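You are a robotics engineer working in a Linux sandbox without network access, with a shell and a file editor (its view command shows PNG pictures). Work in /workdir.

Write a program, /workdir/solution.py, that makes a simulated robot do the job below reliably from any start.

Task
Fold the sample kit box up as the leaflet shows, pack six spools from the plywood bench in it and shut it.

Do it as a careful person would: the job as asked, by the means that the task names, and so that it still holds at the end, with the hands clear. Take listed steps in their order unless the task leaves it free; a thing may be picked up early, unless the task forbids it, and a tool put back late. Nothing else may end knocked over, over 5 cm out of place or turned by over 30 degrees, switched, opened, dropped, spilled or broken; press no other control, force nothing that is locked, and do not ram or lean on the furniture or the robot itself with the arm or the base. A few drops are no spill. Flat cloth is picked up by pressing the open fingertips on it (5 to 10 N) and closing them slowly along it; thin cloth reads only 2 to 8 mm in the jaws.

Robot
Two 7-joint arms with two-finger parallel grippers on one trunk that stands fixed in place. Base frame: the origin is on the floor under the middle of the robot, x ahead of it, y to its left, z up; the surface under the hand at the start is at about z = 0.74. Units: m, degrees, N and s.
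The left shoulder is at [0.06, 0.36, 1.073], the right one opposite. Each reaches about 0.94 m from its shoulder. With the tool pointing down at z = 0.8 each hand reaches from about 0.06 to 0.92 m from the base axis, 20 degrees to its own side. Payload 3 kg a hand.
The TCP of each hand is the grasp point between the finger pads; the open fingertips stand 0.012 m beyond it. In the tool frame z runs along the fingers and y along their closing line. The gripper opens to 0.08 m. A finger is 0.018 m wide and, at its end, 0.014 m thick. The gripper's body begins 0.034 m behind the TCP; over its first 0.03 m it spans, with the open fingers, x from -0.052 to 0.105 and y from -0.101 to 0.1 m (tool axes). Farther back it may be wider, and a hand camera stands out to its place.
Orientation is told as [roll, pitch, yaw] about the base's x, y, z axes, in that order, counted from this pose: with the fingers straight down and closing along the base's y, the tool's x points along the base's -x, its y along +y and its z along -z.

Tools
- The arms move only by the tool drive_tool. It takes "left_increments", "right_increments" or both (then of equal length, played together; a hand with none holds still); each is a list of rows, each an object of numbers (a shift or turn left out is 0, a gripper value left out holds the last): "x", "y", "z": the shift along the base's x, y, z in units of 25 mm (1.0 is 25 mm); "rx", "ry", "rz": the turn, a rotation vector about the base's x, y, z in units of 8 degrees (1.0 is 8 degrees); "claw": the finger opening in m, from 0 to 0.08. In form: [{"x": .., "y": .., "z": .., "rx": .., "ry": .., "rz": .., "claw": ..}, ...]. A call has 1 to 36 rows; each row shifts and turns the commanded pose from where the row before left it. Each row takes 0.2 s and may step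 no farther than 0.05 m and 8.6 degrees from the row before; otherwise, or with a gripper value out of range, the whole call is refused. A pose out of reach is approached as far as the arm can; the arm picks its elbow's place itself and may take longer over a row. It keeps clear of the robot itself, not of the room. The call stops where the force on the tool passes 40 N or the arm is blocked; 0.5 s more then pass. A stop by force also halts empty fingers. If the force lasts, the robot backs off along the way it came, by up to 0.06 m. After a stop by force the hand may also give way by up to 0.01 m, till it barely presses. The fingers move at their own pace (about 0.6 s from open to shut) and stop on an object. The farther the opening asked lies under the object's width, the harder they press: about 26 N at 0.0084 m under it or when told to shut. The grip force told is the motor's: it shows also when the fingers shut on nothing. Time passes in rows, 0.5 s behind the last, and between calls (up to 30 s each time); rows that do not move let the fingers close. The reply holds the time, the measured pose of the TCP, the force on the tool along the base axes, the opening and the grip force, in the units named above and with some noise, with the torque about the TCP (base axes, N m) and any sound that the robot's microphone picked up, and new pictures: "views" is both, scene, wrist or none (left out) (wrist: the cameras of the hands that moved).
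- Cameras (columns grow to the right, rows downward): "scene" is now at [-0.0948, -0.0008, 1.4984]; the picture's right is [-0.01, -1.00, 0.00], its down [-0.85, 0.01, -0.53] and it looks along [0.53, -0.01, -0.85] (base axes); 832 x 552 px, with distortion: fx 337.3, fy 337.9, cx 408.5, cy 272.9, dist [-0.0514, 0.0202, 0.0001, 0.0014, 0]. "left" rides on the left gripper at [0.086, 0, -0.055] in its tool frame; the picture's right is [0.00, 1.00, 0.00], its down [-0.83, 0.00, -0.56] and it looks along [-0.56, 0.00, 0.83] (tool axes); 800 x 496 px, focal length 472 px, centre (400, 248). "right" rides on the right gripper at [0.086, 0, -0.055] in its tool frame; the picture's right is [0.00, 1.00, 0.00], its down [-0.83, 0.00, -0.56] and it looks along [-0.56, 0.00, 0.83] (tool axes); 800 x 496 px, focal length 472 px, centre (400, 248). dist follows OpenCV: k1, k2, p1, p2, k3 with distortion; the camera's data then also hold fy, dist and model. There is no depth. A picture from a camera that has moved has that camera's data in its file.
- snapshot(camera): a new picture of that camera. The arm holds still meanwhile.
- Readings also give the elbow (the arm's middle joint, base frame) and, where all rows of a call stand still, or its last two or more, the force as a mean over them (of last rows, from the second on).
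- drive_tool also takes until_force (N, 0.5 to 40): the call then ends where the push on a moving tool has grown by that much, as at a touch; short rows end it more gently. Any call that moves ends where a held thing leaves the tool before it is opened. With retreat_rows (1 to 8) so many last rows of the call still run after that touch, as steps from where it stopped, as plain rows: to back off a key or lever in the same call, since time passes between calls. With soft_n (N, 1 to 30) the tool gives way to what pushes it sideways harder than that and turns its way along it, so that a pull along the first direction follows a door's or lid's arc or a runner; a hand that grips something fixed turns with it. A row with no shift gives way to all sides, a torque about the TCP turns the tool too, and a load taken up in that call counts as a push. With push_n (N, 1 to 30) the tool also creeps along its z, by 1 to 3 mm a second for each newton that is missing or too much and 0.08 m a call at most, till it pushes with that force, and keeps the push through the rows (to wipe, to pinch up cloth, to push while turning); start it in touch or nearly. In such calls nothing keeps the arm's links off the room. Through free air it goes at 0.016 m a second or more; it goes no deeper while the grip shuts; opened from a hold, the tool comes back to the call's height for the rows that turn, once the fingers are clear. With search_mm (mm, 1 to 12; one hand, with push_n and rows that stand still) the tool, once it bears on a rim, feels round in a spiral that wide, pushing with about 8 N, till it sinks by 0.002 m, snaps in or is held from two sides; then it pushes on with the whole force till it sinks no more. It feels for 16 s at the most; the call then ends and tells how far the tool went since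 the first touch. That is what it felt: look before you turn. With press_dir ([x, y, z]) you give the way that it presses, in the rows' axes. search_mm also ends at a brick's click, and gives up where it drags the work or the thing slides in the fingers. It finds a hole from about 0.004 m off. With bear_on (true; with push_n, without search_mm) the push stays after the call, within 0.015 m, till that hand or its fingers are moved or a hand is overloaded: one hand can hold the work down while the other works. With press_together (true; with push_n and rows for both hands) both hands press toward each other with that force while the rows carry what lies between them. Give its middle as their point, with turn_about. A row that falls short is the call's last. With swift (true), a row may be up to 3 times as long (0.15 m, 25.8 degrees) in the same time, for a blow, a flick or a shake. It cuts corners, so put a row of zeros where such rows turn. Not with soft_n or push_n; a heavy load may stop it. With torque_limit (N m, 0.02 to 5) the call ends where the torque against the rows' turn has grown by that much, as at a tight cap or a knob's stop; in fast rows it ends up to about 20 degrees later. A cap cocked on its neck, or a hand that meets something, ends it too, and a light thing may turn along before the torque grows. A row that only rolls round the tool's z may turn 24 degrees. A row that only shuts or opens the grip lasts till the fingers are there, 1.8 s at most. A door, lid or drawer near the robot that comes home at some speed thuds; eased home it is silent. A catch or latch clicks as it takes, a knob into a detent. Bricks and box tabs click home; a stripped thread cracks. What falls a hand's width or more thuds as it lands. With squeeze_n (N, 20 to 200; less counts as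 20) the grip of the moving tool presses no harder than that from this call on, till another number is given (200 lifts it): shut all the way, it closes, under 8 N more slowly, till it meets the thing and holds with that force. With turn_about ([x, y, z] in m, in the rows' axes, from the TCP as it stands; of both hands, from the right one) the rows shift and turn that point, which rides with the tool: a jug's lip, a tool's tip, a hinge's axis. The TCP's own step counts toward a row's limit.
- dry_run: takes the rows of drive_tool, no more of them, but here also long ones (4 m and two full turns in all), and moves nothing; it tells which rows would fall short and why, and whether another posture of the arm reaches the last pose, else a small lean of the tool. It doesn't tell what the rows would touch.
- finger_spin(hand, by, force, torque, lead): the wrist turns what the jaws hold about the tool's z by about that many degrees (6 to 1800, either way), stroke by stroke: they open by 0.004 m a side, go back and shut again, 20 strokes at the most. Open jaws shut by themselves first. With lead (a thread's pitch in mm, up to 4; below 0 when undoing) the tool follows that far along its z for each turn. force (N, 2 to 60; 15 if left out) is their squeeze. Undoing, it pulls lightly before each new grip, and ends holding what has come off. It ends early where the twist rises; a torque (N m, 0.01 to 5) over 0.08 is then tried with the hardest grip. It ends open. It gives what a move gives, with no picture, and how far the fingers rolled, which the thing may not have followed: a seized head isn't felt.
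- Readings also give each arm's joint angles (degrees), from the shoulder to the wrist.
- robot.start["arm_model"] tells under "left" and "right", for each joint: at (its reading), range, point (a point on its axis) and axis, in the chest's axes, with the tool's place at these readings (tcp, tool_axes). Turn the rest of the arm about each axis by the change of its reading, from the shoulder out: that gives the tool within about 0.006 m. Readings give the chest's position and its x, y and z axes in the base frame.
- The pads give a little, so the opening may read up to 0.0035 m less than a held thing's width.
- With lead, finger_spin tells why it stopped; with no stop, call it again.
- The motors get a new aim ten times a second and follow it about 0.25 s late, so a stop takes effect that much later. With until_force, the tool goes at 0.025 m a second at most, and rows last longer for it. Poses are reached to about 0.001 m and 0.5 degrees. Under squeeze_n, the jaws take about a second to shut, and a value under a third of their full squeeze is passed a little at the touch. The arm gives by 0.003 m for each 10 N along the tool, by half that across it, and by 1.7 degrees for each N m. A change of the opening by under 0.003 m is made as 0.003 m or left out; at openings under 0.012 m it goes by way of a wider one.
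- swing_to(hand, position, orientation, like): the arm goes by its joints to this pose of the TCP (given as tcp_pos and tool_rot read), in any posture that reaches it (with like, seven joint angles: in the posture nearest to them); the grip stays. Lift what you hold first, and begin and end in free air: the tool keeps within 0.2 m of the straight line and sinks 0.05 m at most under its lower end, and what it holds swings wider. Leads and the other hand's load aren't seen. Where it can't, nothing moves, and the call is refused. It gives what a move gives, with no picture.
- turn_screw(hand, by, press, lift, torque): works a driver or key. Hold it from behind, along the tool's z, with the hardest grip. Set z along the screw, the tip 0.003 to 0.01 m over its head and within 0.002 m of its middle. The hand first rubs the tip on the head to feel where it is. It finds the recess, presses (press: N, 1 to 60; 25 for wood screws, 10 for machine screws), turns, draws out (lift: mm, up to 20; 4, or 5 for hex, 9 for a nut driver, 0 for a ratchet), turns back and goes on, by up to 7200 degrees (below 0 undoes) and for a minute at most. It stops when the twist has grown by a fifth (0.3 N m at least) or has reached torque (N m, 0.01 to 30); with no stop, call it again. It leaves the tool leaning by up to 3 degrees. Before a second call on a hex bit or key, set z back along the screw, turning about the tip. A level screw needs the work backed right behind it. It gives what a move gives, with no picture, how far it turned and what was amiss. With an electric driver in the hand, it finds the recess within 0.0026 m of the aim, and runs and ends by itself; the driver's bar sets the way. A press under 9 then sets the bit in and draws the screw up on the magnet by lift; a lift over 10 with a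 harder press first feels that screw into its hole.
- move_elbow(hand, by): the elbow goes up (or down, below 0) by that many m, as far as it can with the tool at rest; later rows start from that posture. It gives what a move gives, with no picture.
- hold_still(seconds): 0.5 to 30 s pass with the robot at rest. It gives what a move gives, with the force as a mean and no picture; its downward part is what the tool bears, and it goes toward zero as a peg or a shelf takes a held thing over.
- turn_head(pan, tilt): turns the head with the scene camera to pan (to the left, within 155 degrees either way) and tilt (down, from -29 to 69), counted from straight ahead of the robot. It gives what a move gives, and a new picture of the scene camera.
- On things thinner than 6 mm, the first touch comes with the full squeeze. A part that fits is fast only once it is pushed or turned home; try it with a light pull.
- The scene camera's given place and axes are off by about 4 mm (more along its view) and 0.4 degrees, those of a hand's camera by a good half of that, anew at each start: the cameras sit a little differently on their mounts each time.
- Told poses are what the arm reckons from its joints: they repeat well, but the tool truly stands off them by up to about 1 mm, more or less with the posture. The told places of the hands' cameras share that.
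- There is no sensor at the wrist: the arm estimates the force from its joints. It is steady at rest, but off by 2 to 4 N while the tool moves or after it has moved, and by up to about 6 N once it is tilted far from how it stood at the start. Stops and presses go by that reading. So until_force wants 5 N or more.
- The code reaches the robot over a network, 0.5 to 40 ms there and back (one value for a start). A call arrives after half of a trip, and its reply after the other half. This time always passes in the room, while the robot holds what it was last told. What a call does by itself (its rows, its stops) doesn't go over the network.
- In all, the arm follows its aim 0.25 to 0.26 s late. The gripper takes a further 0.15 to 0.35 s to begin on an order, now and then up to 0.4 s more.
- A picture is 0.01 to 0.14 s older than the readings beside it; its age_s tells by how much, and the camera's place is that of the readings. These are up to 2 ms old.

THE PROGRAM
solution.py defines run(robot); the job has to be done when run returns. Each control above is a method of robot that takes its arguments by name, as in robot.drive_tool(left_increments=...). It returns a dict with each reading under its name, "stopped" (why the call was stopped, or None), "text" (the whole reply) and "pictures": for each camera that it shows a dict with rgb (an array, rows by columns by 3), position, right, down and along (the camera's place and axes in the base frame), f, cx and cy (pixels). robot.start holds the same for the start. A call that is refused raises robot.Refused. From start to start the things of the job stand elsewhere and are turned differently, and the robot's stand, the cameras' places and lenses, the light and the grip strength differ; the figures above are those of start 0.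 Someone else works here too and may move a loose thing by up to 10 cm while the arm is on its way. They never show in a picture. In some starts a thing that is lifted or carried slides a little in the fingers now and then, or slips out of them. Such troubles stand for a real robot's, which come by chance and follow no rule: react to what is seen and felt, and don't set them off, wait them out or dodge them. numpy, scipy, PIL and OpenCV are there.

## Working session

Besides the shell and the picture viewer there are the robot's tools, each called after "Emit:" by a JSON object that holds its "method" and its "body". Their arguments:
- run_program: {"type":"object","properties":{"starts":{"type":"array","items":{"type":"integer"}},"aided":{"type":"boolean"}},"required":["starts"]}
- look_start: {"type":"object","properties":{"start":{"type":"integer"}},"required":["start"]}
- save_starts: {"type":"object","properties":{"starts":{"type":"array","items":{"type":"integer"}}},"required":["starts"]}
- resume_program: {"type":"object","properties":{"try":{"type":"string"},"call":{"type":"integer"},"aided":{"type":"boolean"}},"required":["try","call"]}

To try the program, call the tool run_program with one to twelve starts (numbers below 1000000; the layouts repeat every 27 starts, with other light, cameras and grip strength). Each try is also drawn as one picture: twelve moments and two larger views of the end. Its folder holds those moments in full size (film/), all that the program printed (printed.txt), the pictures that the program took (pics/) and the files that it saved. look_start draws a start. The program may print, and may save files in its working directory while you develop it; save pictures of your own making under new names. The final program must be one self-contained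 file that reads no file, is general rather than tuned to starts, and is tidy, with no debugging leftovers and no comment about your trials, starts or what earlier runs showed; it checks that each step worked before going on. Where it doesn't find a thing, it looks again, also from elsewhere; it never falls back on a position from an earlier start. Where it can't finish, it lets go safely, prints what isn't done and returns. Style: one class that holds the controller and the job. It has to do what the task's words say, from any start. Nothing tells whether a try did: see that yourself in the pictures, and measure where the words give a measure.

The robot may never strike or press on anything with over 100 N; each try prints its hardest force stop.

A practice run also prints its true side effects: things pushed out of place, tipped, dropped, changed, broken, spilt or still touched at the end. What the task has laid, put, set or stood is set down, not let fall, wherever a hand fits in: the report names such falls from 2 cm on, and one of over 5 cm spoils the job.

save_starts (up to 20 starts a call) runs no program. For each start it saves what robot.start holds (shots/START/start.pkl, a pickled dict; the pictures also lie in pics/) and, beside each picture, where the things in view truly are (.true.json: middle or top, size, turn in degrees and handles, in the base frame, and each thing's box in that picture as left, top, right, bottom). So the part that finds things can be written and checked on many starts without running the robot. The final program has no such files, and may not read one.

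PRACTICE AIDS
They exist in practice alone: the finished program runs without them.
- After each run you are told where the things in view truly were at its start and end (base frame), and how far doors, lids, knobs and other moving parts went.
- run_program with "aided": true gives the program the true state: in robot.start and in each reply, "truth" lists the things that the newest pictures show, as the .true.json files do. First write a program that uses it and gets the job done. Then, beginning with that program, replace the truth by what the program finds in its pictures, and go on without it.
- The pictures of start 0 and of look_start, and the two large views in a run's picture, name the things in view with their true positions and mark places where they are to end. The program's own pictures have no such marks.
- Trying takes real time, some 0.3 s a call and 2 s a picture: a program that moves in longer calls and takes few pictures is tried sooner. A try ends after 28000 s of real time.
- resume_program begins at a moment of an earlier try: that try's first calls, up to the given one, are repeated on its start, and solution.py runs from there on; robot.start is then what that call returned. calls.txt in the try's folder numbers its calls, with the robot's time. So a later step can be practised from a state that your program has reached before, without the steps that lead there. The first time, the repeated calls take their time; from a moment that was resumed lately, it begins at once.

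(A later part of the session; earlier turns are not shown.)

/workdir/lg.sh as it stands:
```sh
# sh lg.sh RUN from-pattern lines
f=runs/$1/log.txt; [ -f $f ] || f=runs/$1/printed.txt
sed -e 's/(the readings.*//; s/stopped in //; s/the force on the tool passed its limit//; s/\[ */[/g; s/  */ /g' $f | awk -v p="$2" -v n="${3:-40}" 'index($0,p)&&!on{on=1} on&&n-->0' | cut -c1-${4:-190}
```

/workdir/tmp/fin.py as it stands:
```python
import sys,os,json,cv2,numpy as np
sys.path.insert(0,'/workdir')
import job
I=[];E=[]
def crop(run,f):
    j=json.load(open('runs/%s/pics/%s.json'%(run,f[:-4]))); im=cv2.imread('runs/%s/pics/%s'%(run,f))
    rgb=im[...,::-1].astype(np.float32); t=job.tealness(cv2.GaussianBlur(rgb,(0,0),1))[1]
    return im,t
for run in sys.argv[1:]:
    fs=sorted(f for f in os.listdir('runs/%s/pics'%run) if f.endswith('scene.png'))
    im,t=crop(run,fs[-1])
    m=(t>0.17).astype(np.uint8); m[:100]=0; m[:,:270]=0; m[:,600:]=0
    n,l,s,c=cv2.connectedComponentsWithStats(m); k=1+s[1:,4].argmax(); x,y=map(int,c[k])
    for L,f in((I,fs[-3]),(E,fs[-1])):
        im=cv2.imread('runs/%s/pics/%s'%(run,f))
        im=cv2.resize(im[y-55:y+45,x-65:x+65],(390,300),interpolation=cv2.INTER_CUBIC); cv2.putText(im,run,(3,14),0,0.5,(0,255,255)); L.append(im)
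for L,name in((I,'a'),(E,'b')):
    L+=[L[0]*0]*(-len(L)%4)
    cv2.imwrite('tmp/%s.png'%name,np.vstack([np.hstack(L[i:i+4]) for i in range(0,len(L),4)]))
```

Emit:
{"method": "run_program", "body": {"starts": [401,402,383,391,397,380,384]}}

```text
start 401: the program ran to its end; ended at 869 s after 471 calls; force stops 1, the hardest at 40 N; side effects: none; picture: runs/068_start401/film.png
truly, at the start (base frame, m): sample kit box middle [0.45, 0.061, 0.741], turned -110.0 degrees; spool middle [0.458, 0.317, 0.752], turned -48.0 degrees; sample kit box inside top [0.452, 0.06, 0.743], turned -110.0 degrees; spool middle [0.338, -0.191, 0.752], turned 18.0 degrees; spool middle [0.548, -0.212, 0.752], turned 66.0 degrees; spool middle [0.49, 0.234, 0.752], turned -51.0 degrees; spool middle [0.454, -0.283, 0.752], turned -21.0 degrees; spool middle [0.315, 0.261, 0.752], turned -106.0 degrees; sample kit box right lid wing middle [0.586, -0.102, 0.741], turned to 0.0 degrees (shut 90.0, open 0.0); sample kit box right back ear middle [0.497, -0.079, 0.741], turned to 0.0 degrees (shut 90.0, open 0.0); sample kit box lid flap middle [0.699, -0.03, 0.741], turned to 0.0 degrees (shut 90.0, open 0.0); sample kit box lid middle [0.62, -0.002, 0.741], turned to 0.0 degrees (shut 90.0, open 0.0); sample kit box back wall middle [0.538, 0.029, 0.741], turned to -0.0 degrees (shut 90.0, open 0.0); box leaflet middle [0.839, 0.02, 0.873], turned -90.0 degrees; sample kit box left front ear middle [0.4, 0.202, 0.741], turned to -0.0 degrees (shut 90.0, open 0.0); sample kit box left side middle [0.49, 0.169, 0.741], turned to 0.0 degrees (shut 90.0, open 0.0)
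truly, at the end (base frame, m): sample kit box middle [0.393, 0.057, 0.741], turned -107.0 degrees; sample kit box inside top [0.395, 0.057, 0.743], turned -107.0 degrees; sample kit box left side middle [0.42, 0.148, 0.763], turned to 89.6 degrees (shut 90.0, open 0.0); sample kit box right back ear middle [0.439, -0.029, 0.763], turned to 89.3 degrees (shut 90.0, open 0.0); sample kit box left lid wing middle [0.423, 0.139, 0.765], turned to 99.7 degrees (shut 90.0, open 0.0); sample kit box right lid wing middle [0.373, -0.029, 0.765], turned to 94.0 degrees (shut 90.0, open 0.0); sample kit box right side middle [0.366, -0.033, 0.763], turned to 89.6 degrees (shut 90.0, open 0.0); sample kit box back wall middle [0.463, 0.037, 0.763], turned to 87.3 degrees (shut 90.0, open 0.0); sample kit box lid middle [0.4, 0.055, 0.782], turned to 95.2 degrees (shut 90.0, open 0.0); sample kit box wall top middle [0.327, 0.077, 0.785], turned to 88.1 degrees (shut 90.0, open 0.0); sample kit box inner wall middle [0.331, 0.076, 0.764], turned to 90.9 degrees (shut 90.0, open 0.0); sample kit box lid flap middle [0.335, 0.074, 0.761], turned to 84.3 degrees (shut 90.0, open 0.0); sample kit box front wall middle [0.324, 0.078, 0.763], turned to 89.3 degrees (shut 90.0, open 0.0)
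truly, parts that move: sample kit box right lid wing turns from 90 (shut) to 0 (open) degrees: 0 at the start, 0 to 163.2 on the way, 94 at the end; sample kit box right back ear turns from 90 (shut) to 0 (open) degrees: 0 at the start, -12.7 to 149.4 on the way, 89.3 at the end; sample kit box lid flap turns from 90 (shut) to 0 (open) degrees: 0 at the start, 0 to 116.1 on the way, 84.3 at the end; sample kit box lid turns from 90 (shut) to 0 (open) degrees: 0 at the start, -1.9 to 95.2 on the way, 95.2 at the end; sample kit box back wall turns from 90 (shut) to 0 (open) degrees: -0 at the start, -2 to 90.6 on the way, 87.3 at the end; sample kit box left front ear turns from 90 (shut) to 0 (open) degrees: -0 at the start, -27.9 to 150.2 on the way, 89.5 at the end; sample kit box left side turns from 90 (shut) to 0 (open) degrees: 0 at the start, 0 to 146.4 on the way, 89.6 at the end; sample kit box right side turns from 90 (shut) to 0 (open) degrees: 0 at the start, 0 to 146.5 on the way, 89.6 at the end
The box is folded, packed and shut.
end call 471 t869 cpu86

start 402: the program ran to its end; ended at 841 s after 469 calls; force stops 0; side effects: none; picture: runs/068_start402/film.png
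truly, at the start (base frame, m): sample kit box middle [0.453, -0.022, 0.741], turned -67.0 degrees; spool middle [0.399, -0.329, 0.752], turned -25.0 degrees; sample kit box inside top [0.455, -0.021, 0.743], turned -67.0 degrees; spool middle [0.446, 0.196, 0.752], turned -19.0 degrees; spool middle [0.374, -0.224, 0.752], turned -16.0 degrees; spool middle [0.296, 0.17, 0.752], turned -61.0 degrees; spool middle [0.522, -0.226, 0.752], turned 39.0 degrees; spool middle [0.552, 0.239, 0.752], turned -95.0 degrees; sample kit box left lid wing middle [0.581, 0.148, 0.741], turned to 0.0 degrees (shut 90.0, open 0.0); sample kit box lid flap middle [0.697, 0.082, 0.741], turned to 0.0 degrees (shut 90.0, open 0.0); sample kit box right side middle [0.499, -0.128, 0.741], turned to 0.0 degrees (shut 90.0, open 0.0); sample kit box lid middle [0.62, 0.05, 0.741], turned to 0.0 degrees (shut 90.0, open 0.0); sample kit box right back ear middle [0.584, -0.091, 0.741], turned to 0.0 degrees (shut 90.0, open 0.0); sample kit box right front ear middle [0.411, -0.166, 0.741], turned to -0.0 degrees (shut 90.0, open 0.0); box leaflet middle [0.835, -0.039, 0.873], turned -91.0 degrees; sample kit box left back ear middle [0.493, 0.121, 0.741], turned to 0.0 degrees (shut 90.0, open 0.0)
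truly, at the end (base frame, m): sample kit box middle [0.414, -0.042, 0.741], turned -64.0 degrees; sample kit box inside top [0.416, -0.042, 0.743], turned -64.0 degrees; sample kit box left back ear middle [0.446, 0.05, 0.763], turned to 89.3 degrees (shut 90.0, open 0.0); sample kit box right side middle [0.455, -0.127, 0.763], turned to 89.6 degrees (shut 90.0, open 0.0); sample kit box right lid wing middle [0.457, -0.121, 0.765], turned to 91.5 degrees (shut 90.0, open 0.0); sample kit box left lid wing middle [0.38, 0.04, 0.765], turned to 92.8 degrees (shut 90.0, open 0.0); sample kit box left side middle [0.374, 0.042, 0.763], turned to 89.6 degrees (shut 90.0, open 0.0); sample kit box back wall middle [0.48, -0.011, 0.763], turned to 87.4 degrees (shut 90.0, open 0.0); sample kit box wall top middle [0.353, -0.072, 0.785], turned to 87.7 degrees (shut 90.0, open 0.0); sample kit box lid middle [0.421, -0.039, 0.782], turned to 95.1 degrees (shut 90.0, open 0.0); sample kit box inner wall middle [0.356, -0.07, 0.764], turned to 91.4 degrees (shut 90.0, open 0.0); sample kit box front wall middle [0.35, -0.074, 0.763], turned to 89.3 degrees (shut 90.0, open 0.0); sample kit box lid flap middle [0.36, -0.068, 0.761], turned to 84.5 degrees (shut 90.0, open 0.0)
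truly, parts that move: sample kit box left lid wing turns from 90 (shut) to 0 (open) degrees: 0 at the start, 0 to 172 on the way, 92.8 at the end; sample kit box lid flap turns from 90 (shut) to 0 (open) degrees: 0 at the start, 0 to 114.4 on the way, 84.5 at the end; sample kit box right side turns from 90 (shut) to 0 (open) degrees: 0 at the start, 0 to 146.4 on the way, 89.6 at the end; sample kit box lid turns from 90 (shut) to 0 (open) degrees: 0 at the start, -1.6 to 95.1 on the way, 95.1 at the end; sample kit box right back ear turns from 90 (shut) to 0 (open) degrees: 0 at the start, -12.8 to 149.2 on the way, 89.3 at the end; sample kit box right front ear turns from 90 (shut) to 0 (open) degrees: -0 at the start, -27.9 to 149.6 on the way, 89.5 at the end; sample kit box left back ear turns from 90 (shut) to 0 (open) degrees: 0 at the start, -12.9 to 150 on the way, 89.3 at the end; sample kit box left side turns from 90 (shut) to 0 (open) degrees: 0 at the start, 0 to 146.6 on the way, 89.6 at the end
packing spool 3: the spool is not in the grip
The box is folded, packed and shut.
end call 469 t841 cpu85

start 383: the program ran to its end; ended at 816 s after 449 calls; force stops 0; side effects: none; picture: runs/068_start383/film.png
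truly, at the start (base frame, m): sample kit box middle [0.418, 0.0, 0.741], turned -70.0 degrees; spool middle [0.502, -0.192, 0.752], turned 44.0 degrees; sample kit box inside top [0.42, 0.0, 0.743], turned -70.0 degrees; spool middle [0.331, -0.187, 0.752], turned 3.0 degrees; spool middle [0.509, 0.251, 0.752], turned -78.0 degrees; spool middle [0.419, 0.307, 0.752], turned -28.0 degrees; spool middle [0.409, -0.194, 0.752], turned 4.0 degrees; spool middle [0.349, 0.224, 0.752], turned -112.0 degrees; sample kit box right side middle [0.458, -0.109, 0.741], turned to 0.0 degrees (shut 90.0, open 0.0); sample kit box right back ear middle [0.545, -0.077, 0.741], turned to 0.0 degrees (shut 90.0, open 0.0); sample kit box right front ear middle [0.368, -0.141, 0.741], turned to -0.0 degrees (shut 90.0, open 0.0); sample kit box right lid wing middle [0.627, -0.037, 0.741], turned to 0.0 degrees (shut 90.0, open 0.0); sample kit box back wall middle [0.506, 0.031, 0.741], turned to -0.0 degrees (shut 90.0, open 0.0); sample kit box left lid wing middle [0.556, 0.162, 0.741], turned to 0.0 degrees (shut 90.0, open 0.0); sample kit box left back ear middle [0.466, 0.14, 0.741], turned to 0.0 degrees (shut 90.0, open 0.0); sample kit box front wall middle [0.331, -0.032, 0.741], turned to -0.0 degrees (shut 90.0, open 0.0)
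truly, at the end (base frame, m): sample kit box middle [0.399, -0.005, 0.741], turned -71.0 degrees; sample kit box inside top [0.401, -0.004, 0.743], turned -71.0 degrees; sample kit box left back ear middle [0.442, 0.083, 0.763], turned to 89.4 degrees (shut 90.0, open 0.0); sample kit box right side middle [0.429, -0.094, 0.763], turned to 89.6 degrees (shut 90.0, open 0.0); sample kit box right lid wing middle [0.432, -0.087, 0.765], turned to 93.5 degrees (shut 90.0, open 0.0); sample kit box left lid wing middle [0.375, 0.081, 0.765], turned to 91.3 degrees (shut 90.0, open 0.0); sample kit box left side middle [0.369, 0.084, 0.763], turned to 90.0 degrees (shut 90.0, open 0.0); sample kit box back wall middle [0.468, 0.018, 0.763], turned to 87.3 degrees (shut 90.0, open 0.0); sample kit box lid middle [0.406, -0.003, 0.781], turned to 95.3 degrees (shut 90.0, open 0.0); sample kit box wall top middle [0.334, -0.027, 0.785], turned to 89.5 degrees (shut 90.0, open 0.0); sample kit box inner wall middle [0.338, -0.026, 0.763], turned to 89.5 degrees (shut 90.0, open 0.0); sample kit box lid flap middle [0.342, -0.024, 0.761], turned to 84.2 degrees (shut 90.0, open 0.0); sample kit box front wall middle [0.331, -0.028, 0.763], turned to 89.3 degrees (shut 90.0, open 0.0)
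truly, parts that move: sample kit box right side turns from 90 (shut) to 0 (open) degrees: 0 at the start, 0 to 146.5 on the way, 89.6 at the end; sample kit box right back ear turns from 90 (shut) to 0 (open) degrees: 0 at the start, -12.8 to 149.4 on the way, 89.3 at the end; sample kit box right front ear turns from 90 (shut) to 0 (open) degrees: -0 at the start, -27.9 to 150.1 on the way, 89.5 at the end; sample kit box right lid wing turns from 90 (shut) to 0 (open) degrees: 0 at the start, 0 to 162 on the way, 93.5 at the end; sample kit box back wall turns from 90 (shut) to 0 (open) degrees: -0 at the start, -0.3 to 90.6 on the way, 87.3 at the end; sample kit box left lid wing turns from 90 (shut) to 0 (open) degrees: 0 at the start, 0 to 157.5 on the way, 91.3 at the end; sample kit box left back ear turns from 90 (shut) to 0 (open) degrees: 0 at the start, -14 to 149.4 on the way, 89.4 at the end; sample kit box front wall turns from 90 (shut) to 0 (open) degrees: -0 at the start, -0 to 91 on the way, 89.3 at the end
The box is folded, packed and shut.
end call 449 t815 cpu72

start 391: the program ran to its end; ended at 944 s after 514 calls; force stops 3, the hardest at 40 N; side effects: none; picture: runs/068_start391/film.png
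truly, at the start (base frame, m): sample kit box middle [0.495, 0.022, 0.741], turned -109.0 degrees; spool middle [0.642, -0.217, 0.752], turned 0.0 degrees; sample kit box inside top [0.497, 0.021, 0.743], turned -109.0 degrees; spool middle [0.482, -0.186, 0.752], turned 14.0 degrees; spool middle [0.398, 0.217, 0.752], turned -102.0 degrees; spool middle [0.509, -0.294, 0.752], turned -12.0 degrees; spool middle [0.475, 0.294, 0.752], turned -44.0 degrees; spool middle [0.554, 0.24, 0.752], turned -38.0 degrees; sample kit box left side middle [0.532, 0.132, 0.741], turned to 0.0 degrees (shut 90.0, open 0.0); sample kit box left front ear middle [0.442, 0.162, 0.741], turned to -0.0 degrees (shut 90.0, open 0.0); sample kit box right back ear middle [0.546, -0.117, 0.741], turned to 0.0 degrees (shut 90.0, open 0.0); sample kit box right side middle [0.459, -0.088, 0.741], turned to 0.0 degrees (shut 90.0, open 0.0); sample kit box left back ear middle [0.62, 0.102, 0.741], turned to 0.0 degrees (shut 90.0, open 0.0); sample kit box right lid wing middle [0.636, -0.137, 0.741], turned to 0.0 degrees (shut 90.0, open 0.0); sample kit box right front ear middle [0.368, -0.057, 0.741], turned to -0.0 degrees (shut 90.0, open 0.0); sample kit box front wall middle [0.407, 0.052, 0.741], turned to -0.0 degrees (shut 90.0, open 0.0)
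truly, at the end (base frame, m): sample kit box middle [0.454, 0.011, 0.741], turned -112.0 degrees; sample kit box inside top [0.456, 0.011, 0.743], turned -112.0 degrees; sample kit box right back ear middle [0.491, -0.079, 0.763], turned to 89.3 degrees (shut 90.0, open 0.0); sample kit box left side middle [0.49, 0.099, 0.763], turned to 89.6 degrees (shut 90.0, open 0.0); sample kit box right lid wing middle [0.425, -0.073, 0.765], turned to 91.8 degrees (shut 90.0, open 0.0); sample kit box left lid wing middle [0.492, 0.09, 0.765], turned to 97.5 degrees (shut 90.0, open 0.0); sample kit box right side middle [0.419, -0.076, 0.763], turned to 89.6 degrees (shut 90.0, open 0.0); sample kit box left front ear middle [0.416, 0.099, 0.763], turned to 89.5 degrees (shut 90.0, open 0.0); sample kit box wall top middle [0.391, 0.037, 0.785], turned to 87.2 degrees (shut 90.0, open 0.0); sample kit box back wall middle [0.521, -0.016, 0.763], turned to 87.3 degrees (shut 90.0, open 0.0); sample kit box lid middle [0.461, 0.009, 0.782], turned to 95.2 degrees (shut 90.0, open 0.0); sample kit box inner wall middle [0.394, 0.036, 0.764], turned to 91.9 degrees (shut 90.0, open 0.0); sample kit box front wall middle [0.388, 0.039, 0.763], turned to 89.3 degrees (shut 90.0, open 0.0); sample kit box lid flap middle [0.399, 0.034, 0.762], turned to 84.3 degrees (shut 90.0, open 0.0)
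truly, parts that move: sample kit box left side turns from 90 (shut) to 0 (open) degrees: 0 at the start, 0 to 146.3 on the way, 89.6 at the end; sample kit box left front ear turns from 90 (shut) to 0 (open) degrees: -0 at the start, -27.9 to 149.9 on the way, 89.5 at the end; sample kit box right back ear turns from 90 (shut) to 0 (open) degrees: 0 at the start, -12.9 to 150.5 on the way, 89.3 at the end; sample kit box right side turns from 90 (shut) to 0 (open) degrees: 0 at the start, 0 to 146.5 on the way, 89.6 at the end; sample kit box left back ear turns from 90 (shut) to 0 (open) degrees: 0 at the start, -27.9 to 149.5 on the way, 89.3 at the end; sample kit box right lid wing turns from 90 (shut) to 0 (open) degrees: 0 at the start, -0.3 to 159 on the way, 91.8 at the end; sample kit box right front ear turns from 90 (shut) to 0 (open) degrees: -0 at the start, -27.9 to 149.6 on the way, 89.5 at the end; sample kit box front wall turns from 90 (shut) to 0 (open) degrees: -0 at the start, -0 to 91 on the way, 89.3 at the end
packing spool 4: the spool is not in the grip
While carrying a spool: stopped in row 16 (right hand): the held thing left the tool; the commanded pose is now the measured one
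packing spool 4: the spool has slipped out of the grip
The box is folded, packed and shut.
end call 514 t944 cpu97

start 397: the program ran to its end; ended at 808 s after 452 calls; force stops 0; side effects: none; picture: runs/068_start397/film.png
truly, at the start (base frame, m): sample kit box middle [0.468, 0.022, 0.741], turned -105.0 degrees; spool middle [0.414, -0.192, 0.752], turned -33.0 degrees; sample kit box inside top [0.47, 0.021, 0.743], turned -105.0 degrees; spool middle [0.33, 0.231, 0.752], turned -65.0 degrees; spool middle [0.543, 0.224, 0.752], turned -24.0 degrees; spool middle [0.577, -0.19, 0.752], turned 62.0 degrees; spool middle [0.446, 0.284, 0.752], turned -44.0 degrees; spool middle [0.518, -0.284, 0.752], turned -11.0 degrees; sample kit box left side middle [0.498, 0.134, 0.741], turned to 0.0 degrees (shut 90.0, open 0.0); sample kit box left front ear middle [0.405, 0.158, 0.741], turned to -0.0 degrees (shut 90.0, open 0.0); sample kit box left back ear middle [0.587, 0.11, 0.741], turned to 0.0 degrees (shut 90.0, open 0.0); sample kit box right lid wing middle [0.619, -0.127, 0.741], turned to 0.0 degrees (shut 90.0, open 0.0); sample kit box front wall middle [0.378, 0.046, 0.741], turned to -0.0 degrees (shut 90.0, open 0.0); sample kit box wall top middle [0.354, 0.052, 0.741], turned to -0.0 degrees (shut 90.0, open 0.0); sample kit box back wall middle [0.558, -0.002, 0.741], turned to -0.0 degrees (shut 90.0, open 0.0); sample kit box inner wall middle [0.33, 0.058, 0.741], turned to 0.0 degrees (shut 90.0, open 0.0)
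truly, at the end (base frame, m): sample kit box middle [0.472, 0.016, 0.741], turned -103.0 degrees; sample kit box inside top [0.473, 0.016, 0.743], turned -103.0 degrees; sample kit box left side middle [0.493, 0.108, 0.763], turned to 89.6 degrees (shut 90.0, open 0.0); sample kit box right side middle [0.45, -0.075, 0.763], turned to 89.9 degrees (shut 90.0, open 0.0); sample kit box right lid wing middle [0.456, -0.07, 0.765], turned to 97.1 degrees (shut 90.0, open 0.0); sample kit box left lid wing middle [0.497, 0.102, 0.765], turned to 92.6 degrees (shut 90.0, open 0.0); sample kit box wall top middle [0.405, 0.032, 0.785], turned to 88.9 degrees (shut 90.0, open 0.0); sample kit box lid middle [0.479, 0.015, 0.782], turned to 95.2 degrees (shut 90.0, open 0.0); sample kit box inner wall middle [0.409, 0.031, 0.764], turned to 90.1 degrees (shut 90.0, open 0.0); sample kit box front wall middle [0.402, 0.033, 0.763], turned to 89.3 degrees (shut 90.0, open 0.0); sample kit box back wall middle [0.542, 0.0, 0.763], turned to 87.3 degrees (shut 90.0, open 0.0); sample kit box lid flap middle [0.413, 0.03, 0.762], turned to 84.3 degrees (shut 90.0, open 0.0)
truly, parts that move: sample kit box left side turns from 90 (shut) to 0 (open) degrees: 0 at the start, 0 to 146.5 on the way, 89.6 at the end; sample kit box left front ear turns from 90 (shut) to 0 (open) degrees: -0 at the start, -27.9 to 149.4 on the way, 89.5 at the end; sample kit box left back ear turns from 90 (shut) to 0 (open) degrees: 0 at the start, -12.8 to 149.8 on the way, 89.3 at the end; sample kit box right lid wing turns from 90 (shut) to 0 (open) degrees: 0 at the start, 0 to 166.8 on the way, 97.1 at the end; sample kit box front wall turns from 90 (shut) to 0 (open) degrees: -0 at the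 start, -0 to 90.9 on the way, 89.3 at the end; sample kit box wall top turns from 90 (shut) to 0 (open) degrees: -0 at the start, -0 to 98.3 on the way, 88.9 at the end; sample kit box back wall turns from 90 (shut) to 0 (open) degrees: -0 at the start, -1.1 to 90.6 on the way, 87.3 at the end; sample kit box inner wall turns from 90 (shut) to 0 (open) degrees: 0 at the start, 0 to 109.9 on the way, 90.1 at the end
packing spool 6: the spool is not in the grip
While carrying a spool: stopped in row 5 (right hand): the held thing left the tool; the commanded pose is now the measured one
packing spool 6: the spool has slipped out of the grip
The box is folded, packed and shut.
end call 452 t808 cpu82

start 380: the program ran to its end; ended at 800 s after 443 calls; force stops 0; side effects: none; picture: runs/068_start380/film.png
truly, at the start (base frame, m): sample kit box middle [0.486, -0.128, 0.741], turned -74.0 degrees; spool middle [0.405, 0.046, 0.752], turned -55.0 degrees; sample kit box inside top [0.488, -0.128, 0.743], turned -74.0 degrees; spool middle [0.599, -0.39, 0.752], turned 5.0 degrees; spool middle [0.465, -0.332, 0.752], turned 2.0 degrees; spool middle [0.395, -0.403, 0.752], turned -10.0 degrees; spool middle [0.484, 0.163, 0.752], turned -40.0 degrees; spool middle [0.57, 0.106, 0.752], turned -58.0 degrees; sample kit box left back ear middle [0.543, 0.008, 0.741], turned to 0.0 degrees (shut 90.0, open 0.0); sample kit box left side middle [0.454, -0.017, 0.741], turned to 0.0 degrees (shut 90.0, open 0.0); sample kit box right side middle [0.519, -0.239, 0.741], turned to 0.0 degrees (shut 90.0, open 0.0); sample kit box left lid wing middle [0.633, 0.025, 0.741], turned to 0.0 degrees (shut 90.0, open 0.0); sample kit box left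 front ear middle [0.363, -0.044, 0.741], turned to -0.0 degrees (shut 90.0, open 0.0); sample kit box right front ear middle [0.427, -0.266, 0.741], turned to -0.0 degrees (shut 90.0, open 0.0); sample kit box right back ear middle [0.608, -0.213, 0.741], turned to 0.0 degrees (shut 90.0, open 0.0); sample kit box back wall middle [0.576, -0.102, 0.741], turned to -0.0 degrees (shut 90.0, open 0.0)
truly, at the end (base frame, m): sample kit box middle [0.473, -0.136, 0.741], turned -76.0 degrees; sample kit box inside top [0.475, -0.135, 0.743], turned -76.0 degrees; sample kit box left side middle [0.45, -0.044, 0.763], turned to 89.6 degrees (shut 90.0, open 0.0); sample kit box right side middle [0.496, -0.227, 0.763], turned to 89.6 degrees (shut 90.0, open 0.0); sample kit box left lid wing middle [0.457, -0.049, 0.765], turned to 94.3 degrees (shut 90.0, open 0.0); sample kit box right lid wing middle [0.499, -0.221, 0.765], turned to 92.1 degrees (shut 90.0, open 0.0); sample kit box wall top middle [0.406, -0.152, 0.785], turned to 88.6 degrees (shut 90.0, open 0.0); sample kit box lid middle [0.48, -0.134, 0.781], turned to 95.3 degrees (shut 90.0, open 0.0); sample kit box back wall middle [0.543, -0.118, 0.763], turned to 87.2 degrees (shut 90.0, open 0.0); sample kit box inner wall middle [0.41, -0.151, 0.764], turned to 90.4 degrees (shut 90.0, open 0.0); sample kit box front wall middle [0.403, -0.153, 0.763], turned to 89.3 degrees (shut 90.0, open 0.0); sample kit box lid flap middle [0.415, -0.15, 0.761], turned to 84.2 degrees (shut 90.0, open 0.0)
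truly, parts that move: sample kit box left back ear turns from 90 (shut) to 0 (open) degrees: 0 at the start, -12.7 to 149.8 on the way, 89.3 at the end; sample kit box left side turns from 90 (shut) to 0 (open) degrees: 0 at the start, 0 to 146.3 on the way, 89.6 at the end; sample kit box right side turns from 90 (shut) to 0 (open) degrees: 0 at the start, 0 to 146.5 on the way, 89.6 at the end; sample kit box left lid wing turns from 90 (shut) to 0 (open) degrees: 0 at the start, 0 to 162.4 on the way, 94.3 at the end; sample kit box left front ear turns from 90 (shut) to 0 (open) degrees: -0 at the start, -27.9 to 150.3 on the way, 89.5 at the end; sample kit box right front ear turns from 90 (shut) to 0 (open) degrees: -0 at the start, -27.9 to 149.6 on the way, 89.5 at the end; sample kit box right back ear turns from 90 (shut) to 0 (open) degrees: 0 at the start, -27.9 to 149.1 on the way, 89.3 at the end; sample kit box back wall turns from 90 (shut) to 0 (open) degrees: -0 at the start, -0.7 to 90.6 on the way, 87.2 at the end
The box is folded, packed and shut.
end call 443 t800 cpu75

start 384: the program ran to its end; ended at 907 s after 508 calls; force stops 2, the hardest at 40 N; side effects: none; picture: runs/068_start384/film.png
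truly, at the start (base frame, m): sample kit box middle [0.375, 0.012, 0.741], turned -75.0 degrees; spool middle [0.268, 0.187, 0.752], turned -70.0 degrees; sample kit box inside top [0.376, 0.012, 0.743], turned -75.0 degrees; spool middle [0.361, 0.208, 0.752], turned -94.0 degrees; spool middle [0.519, -0.243, 0.752], turned 64.0 degrees; spool middle [0.441, -0.331, 0.752], turned 44.0 degrees; spool middle [0.443, 0.193, 0.752], turned -44.0 degrees; spool middle [0.265, -0.224, 0.752], turned -49.0 degrees; sample kit box left lid wing middle [0.525, 0.161, 0.741], turned to 0.0 degrees (shut 90.0, open 0.0); sample kit box left back ear middle [0.435, 0.147, 0.741], turned to 0.0 degrees (shut 90.0, open 0.0); sample kit box lid flap middle [0.631, 0.08, 0.741], turned to 0.0 degrees (shut 90.0, open 0.0); sample kit box lid middle [0.55, 0.058, 0.741], turned to 0.0 degrees (shut 90.0, open 0.0); sample kit box right back ear middle [0.494, -0.076, 0.741], turned to 0.0 degrees (shut 90.0, open 0.0); sample kit box back wall middle [0.465, 0.036, 0.741], turned to -0.0 degrees (shut 90.0, open 0.0); sample kit box right side middle [0.405, -0.1, 0.741], turned to 0.0 degrees (shut 90.0, open 0.0); sample kit box right lid wing middle [0.58, -0.043, 0.741], turned to 0.0 degrees (shut 90.0, open 0.0)
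truly, at the end (base frame, m): sample kit box middle [0.367, -0.007, 0.741], turned -78.0 degrees; sample kit box inside top [0.368, -0.007, 0.743], turned -78.0 degrees; sample kit box left back ear middle [0.419, 0.075, 0.763], turned to 89.3 degrees (shut 90.0, open 0.0); sample kit box right side middle [0.386, -0.099, 0.763], turned to 89.6 degrees (shut 90.0, open 0.0); sample kit box right lid wing middle [0.39, -0.093, 0.765], turned to 93.5 degrees (shut 90.0, open 0.0); sample kit box left lid wing middle [0.353, 0.08, 0.765], turned to 93.6 degrees (shut 90.0, open 0.0); sample kit box left side middle [0.347, 0.085, 0.763], turned to 89.6 degrees (shut 90.0, open 0.0); sample kit box back wall middle [0.438, 0.008, 0.763], turned to 87.2 degrees (shut 90.0, open 0.0); sample kit box lid middle [0.374, -0.006, 0.782], turned to 95.3 degrees (shut 90.0, open 0.0); sample kit box wall top middle [0.3, -0.021, 0.785], turned to 87.8 degrees (shut 90.0, open 0.0); sample kit box inner wall middle [0.303, -0.021, 0.764], turned to 91.3 degrees (shut 90.0, open 0.0); sample kit box lid flap middle [0.308, -0.02, 0.761], turned to 84.2 degrees (shut 90.0, open 0.0); sample kit box front wall middle [0.296, -0.022, 0.763], turned to 89.3 degrees (shut 90.0, open 0.0); box leaflet middle [0.789, -0.03, 0.873], turned -90.0 degrees
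truly, parts that move: sample kit box left lid wing turns from 90 (shut) to 0 (open) degrees: 0 at the start, 0 to 160.8 on the way, 93.6 at the end; sample kit box left back ear turns from 90 (shut) to 0 (open) degrees: 0 at the start, -36.2 to 149.5 on the way, 89.3 at the end; sample kit box lid flap turns from 90 (shut) to 0 (open) degrees: 0 at the start, 0 to 110.8 on the way, 84.2 at the end; sample kit box lid turns from 90 (shut) to 0 (open) degrees: 0 at the start, -0.3 to 95.3 on the way, 95.3 at the end; sample kit box right back ear turns from 90 (shut) to 0 (open) degrees: 0 at the start, -30.4 to 149.5 on the way, 89.3 at the end; sample kit box back wall turns from 90 (shut) to 0 (open) degrees: -0 at the start, -1.2 to 90.6 on the way, 87.2 at the end; sample kit box right side turns from 90 (shut) to 0 (open) degrees: 0 at the start, 0 to 147.2 on the way, 89.6 at the end; sample kit box right lid wing turns from 90 (shut) to 0 (open) degrees: 0 at the start, 0 to 161.4 on the way, 93.5 at the end
While carrying a spool: stopped in row 4 (left hand): the held thing left the tool; the commanded pose is now the measured one
packing spool 4: the spool has slipped out of the grip
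packing spool 4: a finger met something
packing spool 6: no spool was seen that a hand has room to take
The box is folded, packed and shut.
end call 508 t907 cpu102
```

```bash
cd /workdir; for s in 401 402 383 391 397 380 384; do echo "--- $s"; grep -A0 "making room\|shift_box\|fold_wing\|40 N" runs/068_start$s/log.txt | sed -e 's/(the readings.*//; s/stopped in //; s/the force on the tool passed its limit//; s/\[ */[/g; s/  */ /g' | cut -c1-170; done; sh lg.sh 068_start401 "== making room" 18; python3 tmp/fin.py $(ls runs | grep ^068)
```

```text
--- 401
== making room behind the lid (call 194, t351)
 shift_box['left', np.float64(-29.19552873962982), 0] merits[25]
--
 fold_wing['left', 20, 0] merits[-29, -7, 3]
--
221 t402 L[60.9 83.7 95.4] F[2 0 -2] o26.5 STOP row 23 (right hand): at 40 N 
--
 fold_wing['left', 40, 1] merits[25]
--
 fold_wing['right', 40, 0] merits[25]
--- 402
== making room behind the lid (call 202, t357)
 shift_box['left', np.float64(-38.60011995202581), 0] merits[25]
--
 fold_wing['right', 20, 0] merits[-32, -13, 0]
--
 fold_wing['left', 40, 0] merits[25]
--- 383
== making room behind the lid (call 192, t348)
 shift_box['left', np.float64(-25.419492064443375), 0] merits[25]
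--
 fold_wing['right', 20, 0] merits[-30, -8, 0]
--
 fold_wing['left', 40, 0] merits[25]
--- 391
140 t239 L[-181.6 50.8 0. ] F[0 -1 -1] o0.0 R[50.9 -7.4 7.3] F[1 -1 2] o29.7 STOP row 20 (left hand): at 40 N 
141 t241 L[-181.6 50.2 -0.1] F[0 -1 -1] o0.0 R[50.9 -7.5 7.3] F[0 -1 2] o29.7 STOP row 8 (left hand): at 40 N 
--
== making room behind the lid (call 192, t334)
 shift_box['left', np.float64(-21.106487713298066), 0] merits[25]
--
 fold_wing['left', 20, 0] merits[-27, -5, 2]
--
219 t384 L[62.4 81.9 95.5] F[1 2 1] o25.4 STOP row 23 (right hand): at 40 N 
--
 fold_wing['left', 40, 1] merits[24]
--
 fold_wing['left', 40, 2] merits[24]
--
 fold_wing['right', 40, 0] merits[25]
--- 397
 fold_wing['left', 20, 0] merits[-31, -7, 0]
--
 fold_wing['right', 40, 0] merits[25]
--- 380
== making room behind the lid (call 196, t349)
 shift_box['left', np.float64(-12.10333160249911), 0] merits[25]
--
 fold_wing['right', 20, 0] merits[-25, -1, 6]
--
 fold_wing['left', 40, 0] merits[25]
--- 384
140 t250 R[-180.1 -50.6 0.1] F[-2 0 -1] o0.0 STOP row 5 (right hand): at 40 N 
--
142 t253 R[-179. -50. 0.3] F[-1 0 -2] o0.0 STOP row 5 (right hand): at 40 N 
--
== making room behind the lid (call 194, t345)
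 shift_box['left', np.float64(-12.517912991562639), 0] merits[25]
--
 fold_wing['right', 20, 0] merits[-27, -3, 1]
--
 fold_wing['left', 40, 0] merits[16]
--
 shift_box['left', 0, np.float64(-22.35027324971216)] merits[25]
== making room behind the lid (call 194, t351)
 shift_box['left', np.float64(-29.19552873962982), 0] merits[25]
196 t358 L[-68.7 -0.1 91.6] F[2 1 -2] o24.0 R[121.5 -296.1 238.5] F[1 0 0] o79.7 
 fit@199 ok 437/519 [457.2 60.3 739.8 -20. ]
200 t360 L[-68.3 -0.5 51.7] F[1 -1 -1] o24.0 
201 t361 L[-68.2 -0.5 32.6] F[0 0 1] o24.0 
202 t362 L[-68.3 -0.7 32.4] F[0 0 1] o9.2 
203 t366 L[-97.1 -0.2 91.7] F[-1 2 -1] o24.0 
204 t367 L[-44.2 237. 238.8] F[1 -1 -1] o24.0 R[126.6 -231.1 237.8] F[-1 -1 0] o79.7 
206 t371 L[-43.9 239. 237.9] F[2 -1 -1] o79.9 R[126.8 -231.8 238.3] F[2 -2 0] o79.7 
 fit@209 ok***** 887/1038 [430.2 69.2 739.8 -19.8] BW=42(?)[44/55] LID=-0(?)[10/19]
== folding the lid's left wing (call 209, t371)
 fold_wing['left', 20, 0] merits[-29, -7, 3]
215 t389 L[199. 170.4 109.5] F[1 2 -2] o30.5 R[-29.9 -12.3 86.6] F[1 -2 0] o69.7 
 fit@218 ok 283/338 [429.7 70. 739.8 -20.2]
219 t392 L[199. 170.3 59.5] F[0 1 -2] o30.5 R[-30.4 -12.2 4.6] F[-1 -7 20] o69.7 
220 t397 L[94.8 109. 97.1] F[3 3 -4] o30.2 (r F[-1 -7 19]) 
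221 t402 L[60.9 83.7 95.4] F[2 0 -2] o26.5 STOP row 23 (right hand): at 40 N 
```

View /workdir/tmp/a.png

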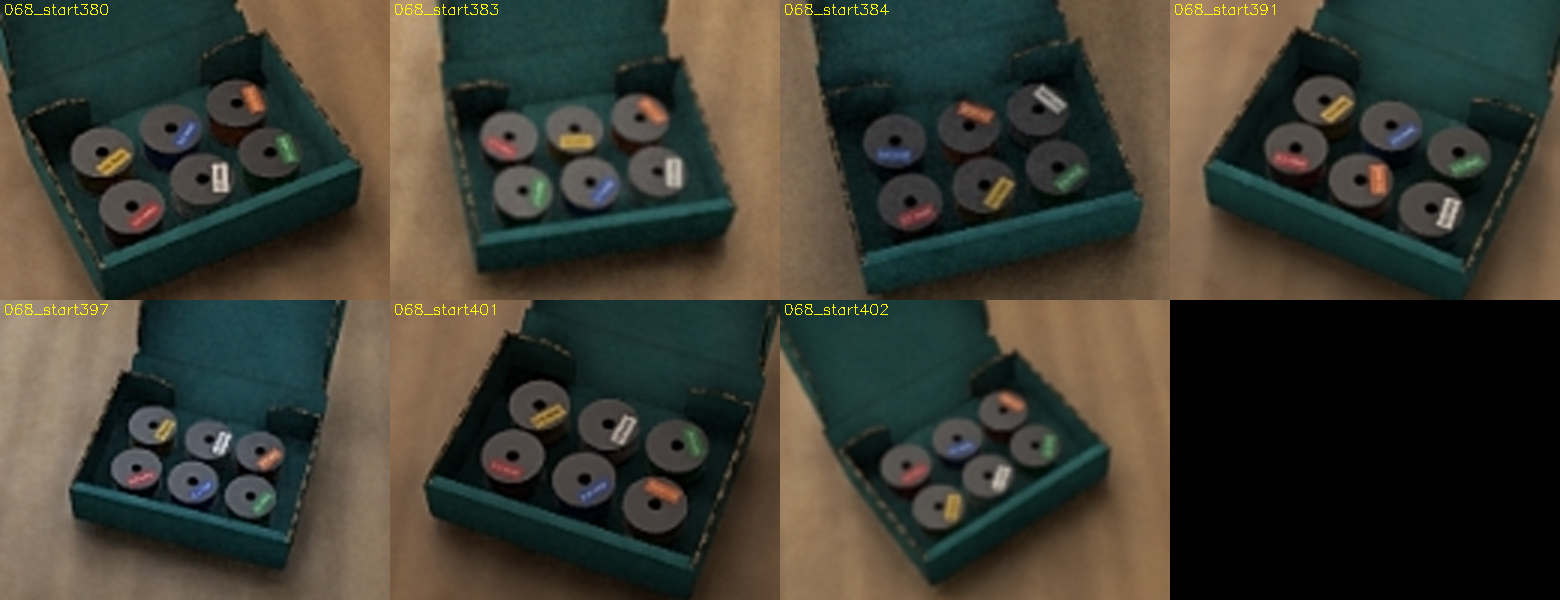

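```bash
cd /workdir; sh lg.sh 068_start401 "== folding the lid's left wing" 44 160;  sh lg.sh 068_start391 "== folding the lid's left wing" 62 160
```

```text
== folding the lid's left wing (call 209, t371)
 fold_wing['left', 20, 0] merits[-29, -7, 3]
215 t389 L[199. 170.4 109.5] F[1 2 -2] o30.5 R[-29.9 -12.3 86.6] F[1 -2 0] o69.7 
 fit@218 ok 283/338 [429.7 70. 739.8 -20.2]
219 t392 L[199. 170.3 59.5] F[0 1 -2] o30.5 R[-30.4 -12.2 4.6] F[-1 -7 20] o69.7 
220 t397 L[94.8 109. 97.1] F[3 3 -4] o30.2 (r F[-1 -7 19]) 
221 t402 L[60.9 83.7 95.4] F[2 0 -2] o26.5 STOP row 23 (right hand): at 40 N 
222 t403 R[-29.4 -12.1 4.3] F[-1 -7 21] o69.9 
223 t406 L[65.2 75.8 97.3] F[0 11 -1] o15.1 (r F[1 -9 22]) 
224 t408 L[65.8 75. 98.4] F[2 10 0] o6.5 (r F[1 -9 22]) 
225 t412 wait (l F[2 9 0]) (r F[0 -9 22]) 
226 t418 L[133.4 71.8 120.6] F[0 2 -2] o79.9 (r F[1 -7 22]) 
227 t420 L[132.5 164.4 160.2] F[1 1 -3] o79.9 (r F[1 -7 21]) 
228 t421 R[-28.1 -11.5 7.5] F[0 -1 0] o69.7 
229 t422 R[-27.6 -11.6 89.7] F[0 0 -1] o69.7 
230 t424 L[-49.2 234.7 249.7] F[2 2 -2] o79.9 R[127.2 -221.4 237.7] F[0 0 1] o69.7 
236 t434 L[-48.2 247.6 238.3] F[2 1 -1] o79.9 R[124.2 -221.5 237.9] F[1 -2 -1] o79.7 
 fit@239 ok***** 1020/1170 [402.3 55.1 739.8 -14.8] BW=43(?)[47/62] LID=4(?)[15/25] lw=54(?)[165/174]
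 fold_wing['left', 40, 1] merits[25]
245 t449 L[198.2 170.8 111.9] F[1 2 -1] o30.0 R[-30.2 -12.6 86.2] F[1 0 1] o69.7 
 fit@248 ok 337/410 [400.6 53.2 739.8 -14.9]
249 t454 L[197.5 170.9 60.8] F[0 2 -2] o30.0 R[-29.3 -12. 4.5] F[-2 -6 22] o69.7 
250 t458 L[94.5 100.9 96. ] F[3 1 -3] o30.0 (r F[-1 -6 21]) 
251 t464 L[65.3 73. 96.6] F[1 9 -2] o14.3 (r F[-1 -6 22]) 
252 t465 L[65.9 72.2 96.5] F[2 7 -2] o6.5 (r F[-1 -6 22]) 
253 t470 wait (r F[-1 -6 22]) 
254 t476 L[132.7 71.9 119.8] F[0 1 -2] o79.9 (r F[-1 -5 21]) 
255 t478 L[132.5 165. 159. ] F[0 0 -2] o79.9 (r F[-1 -5 20]) 
256 t479 R[-29.4 -11.2 7.6] F[0 -1 0] o69.7 
257 t480 R[-29. -11.8 90.5] F[0 -1 0] o69.7 
258 t482 L[1.9 249.6 248.8] F[1 1 -3] o79.9 R[132. -221.8 238.5] F[0 -2 0] o69.7 
264 t492 L[2.8 261.6 237.7] F[1 -1 -1] o79.9 R[131.5 -222.3 237.9] F[1 0 2] o79.7 
 fit@267 ok***** 935/1080 [402.5 55.6 739.8 -14.6] BW=44(?)[49/61] LID=4(?)[47/56] lw=98(?)[49/81]
== folding the lid's flap (call 267, t492)
 fold_flap['left', 'right'] merits[25]
270 t504 L[-30.4 11.4 86.5] F[0 1 0] o69.9 R[146. -160.1 135.2] F[2 -1 1] o79.7 
 fit@273 ok 579/683 [401.1 55.1 739.8 -14.5]
274 t508 L[-29.7 12.3 3.7] F[-2 5 19] o70.2 R[146.7 -160.3 105.6] F[3 1 2] o79.7 
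275 t512 (l F[-1 4 18]) R[78.5 -85.5 151.2] F[3 0 2] o2.7 
276 t513 L[-29.3 12.4 6.7] F[1 1 -1] o69.9 
277 t514 L[-29.3 12.2 70.3] F[1 0 -1] o69.9 
278 t518 L[104.8 -63.4 250.2] F[0 -1 0] o0.0 
279 t519 L[104.4 -63.6 205. ] F[2 0 -1] o0.0 
280 t522 L[80. -64.1 183.6] F[2 -3 4] o39.7 
== folding the lid's left wing (call 207, t353)
 fold_wing['left', 20, 0] merits[-27, -5, 2]
213 t370 L[200.3 170.9 109. ] F[-1 0 1] o29.7 R[-30.2 -11.9 86.6] F[1 0 0] o69.9 
 fit@216 ok 276/321 [484.1 28.4 740.5 -17.9]
217 t374 L[200.7 170.6 58.3] F[-1 0 2] o29.7 R[-30.8 -11.7 3.8] F[-4 -2 17] o69.9 
218 t379 L[94.7 110. 96.1] F[2 -1 0] o29.2 (r F[-3 -2 17]) 
219 t384 L[62.4 81.9 95.5] F[1 2 1] o25.4 STOP row 23 (right hand): at 40 N 
220 t385 R[-29.7 -12.2 3.6] F[-3 -4 20] o69.9 
221 t388 L[65.4 74.4 96.8] F[-1 8 1] o15.7 (r F[-1 -4 20]) 
222 t389 L[65.7 73.9 97.2] F[0 8 2] o8.1 (r F[-1 -5 20]) 
223 t394 wait (l F[0 7 2]) (r F[-1 -5 20]) 
224 t399 L[132.7 71.6 119.8] F[1 0 1] o79.9 (r F[-1 -4 20]) 
225 t401 L[133.2 164.9 159.5] F[0 0 1] o79.9 (r F[0 -3 19]) 
226 t402 R[-27.7 -13.2 5.3] F[0 -1 0] o69.9 
227 t403 R[-27.7 -12.6 89.8] F[0 1 -1] o69.9 
228 t405 L[-78.3 225. 248.5] F[0 0 1] o79.9 R[78.6 -238.7 237. ] F[0 0 0] o69.9 
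235 t416 L[-77.9 237.8 238.3] F[0 0 -1] o79.9 R[76.2 -237.5 238.3] F[0 -1 1] o79.9 
 fit@238 ok***** 971/1086 [458.6 10.9 740.5 -13.3] BW=45(?)[48/55] LID=1(?)[40/45] lw=42(?)[74/111]
 fold_wing['left', 40, 1] merits[24]
244 t431 L[193.4 171.4 114. ] F[-1 0 1] o29.7 R[-30.7 -11.9 86.3] F[0 0 1] o69.9 
 fit@247 ok 327/384 [459.2 11. 740.5 -13.3]
248 t436 L[194.1 170.6 63.8] F[-1 0 0] o29.7 R[-30.6 -11.9 3.7] F[-3 -5 20] o70.2 
249 t440 L[94.8 105.1 96.2] F[1 1 0] o29.7 (r F[-3 -4 20]) 
250 t445 L[66.8 76.5 96. ] F[2 10 3] o16.2 (r F[1 -8 20]) 
251 t447 L[67.4 76.4 95.9] F[2 10 2] o7.0 (r F[1 -8 20]) 
252 t451 wait (l F[2 9 2]) (r F[1 -8 20]) 
253 t456 L[134.1 72.1 118.8] F[-1 1 2] o79.7 (r F[0 -6 19]) 
254 t458 L[133.6 164.7 158.9] F[1 -1 1] o79.7 (r F[0 -6 18]) 
255 t459 R[-28.7 -13.1 6.9] F[0 1 0] o69.9 
256 t460 R[-28.8 -12.7 90.6] F[-1 -1 -1] o69.9 
257 t462 L[-47.3 233.7 247.7] F[1 1 1] o79.7 R[69.7 -240.6 237.9] F[0 1 0] o69.9 
261 t471 L[-46.1 245.9 237.9] F[-1 -1 0] o79.7 R[68.1 -240.5 238.2] F[1 0 0] o79.9 
 fit@264 ok***** 987/1112 [461.5 3.3 740.5 -19.1] BW=45(?)[49/54] LID=1(?)[18/21] lw=57(?)[141/171]
 fold_wing['left', 40, 2] merits[24]
267 t482 L[194.7 170.6 112.9] F[0 0 2] o30.5 R[-30.5 -11.9 86. ] F[-1 0 1] o69.9 
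 fit@270 ok 415/475 [461.9 3.5 740.5 -19. ]
271 t486 L[194.9 170.5 63.4] F[0 1 3] o30.5 R[-30. -11.7 3.9] F[-4 -6 19] o70.2 
272 t490 L[94.9 100.7 96.4] F[1 1 1] o30.2 (r F[-4 -5 19]) 
273 t496 L[66.4 73.6 97.1] F[1 6 3] o16.7 (r F[-3 -5 19]) 
274 t497 L[66.6 73.2 97. ] F[3 5 0] o7.3 (r F[-3 -5 19]) 
275 t502 wait (r F[-3 -5 19]) 
276 t507 L[134.1 71.8 119.5] F[1 0 0] o79.7 (r F[-3 -4 19]) 
277 t509 L[134.6 165.2 159.8] F[0 0 1] o79.4 (r F[-2 -4 18]) 
278 t510 R[-29.6 -11.3 7. ] F[-1 -1 1] o69.9 
279 t511 R[-29.5 -11.8 90.3] F[0 -1 1] o69.9 
280 t513 L[-73.2 226.7 248.3] F[0 0 1] o79.4 R[90.4 -234.3 238.7] F[0 0 2] o69.9 
284 t522 L[-73.1 239.1 238.1] F[-1 0 0] o79.4 R[89.5 -233.3 238. ] F[-2 0 1] o79.9 
 fit@287 ok***** 1049/1158 [461.9 3.8 740.5 -19.2] BW=45(?)[49/54] LID=1(?)[22/23] lw=97(?)[138/153]
== folding the lid's flap (call 287, t522)
 fold_flap['left', 'right'] merits[25]
291 t534 L[-30. 12.4 86. ] F[-2 0 -1] o69.4 R[146.4 -159.8 135.7] F[1 -2 0] o79.9 
 fit@294 ok 612/713 [461.7 2.7 740.5 -19.2]
295 t538 L[-29.4 12.7 3.8] F[-3 3 20] o69.7 R[146.1 -160.4 105.7] F[0 -3 0] o79.9 
296 t542 (l F[-2 3 21]) R[78.1 -85.5 150.8] F[-1 -3 -1] o2.7 
297 t543 L[-29.4 12.5 6.6] F[-1 -1 -2] o69.4 
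298 t544 L[-29. 12.5 69.7] F[-1 0 -2] o69.4 
299 t548 L[104.5 -64. 250.3] F[-1 0 0] o0.0 
300 t549 L[103.4 -64.3 205.2] F[-1 0 0] o0.0 
301 t552 L[80.4 -64.5 184. ] F[2 -2 4] o39.2 
302 t553 L[77. -63.8 177.1] F[3 0 8] o40.8 
303 t558 wait 
304 t559 L[55.6 -63.6 248.6] F[0 0 -1] o79.9 
```

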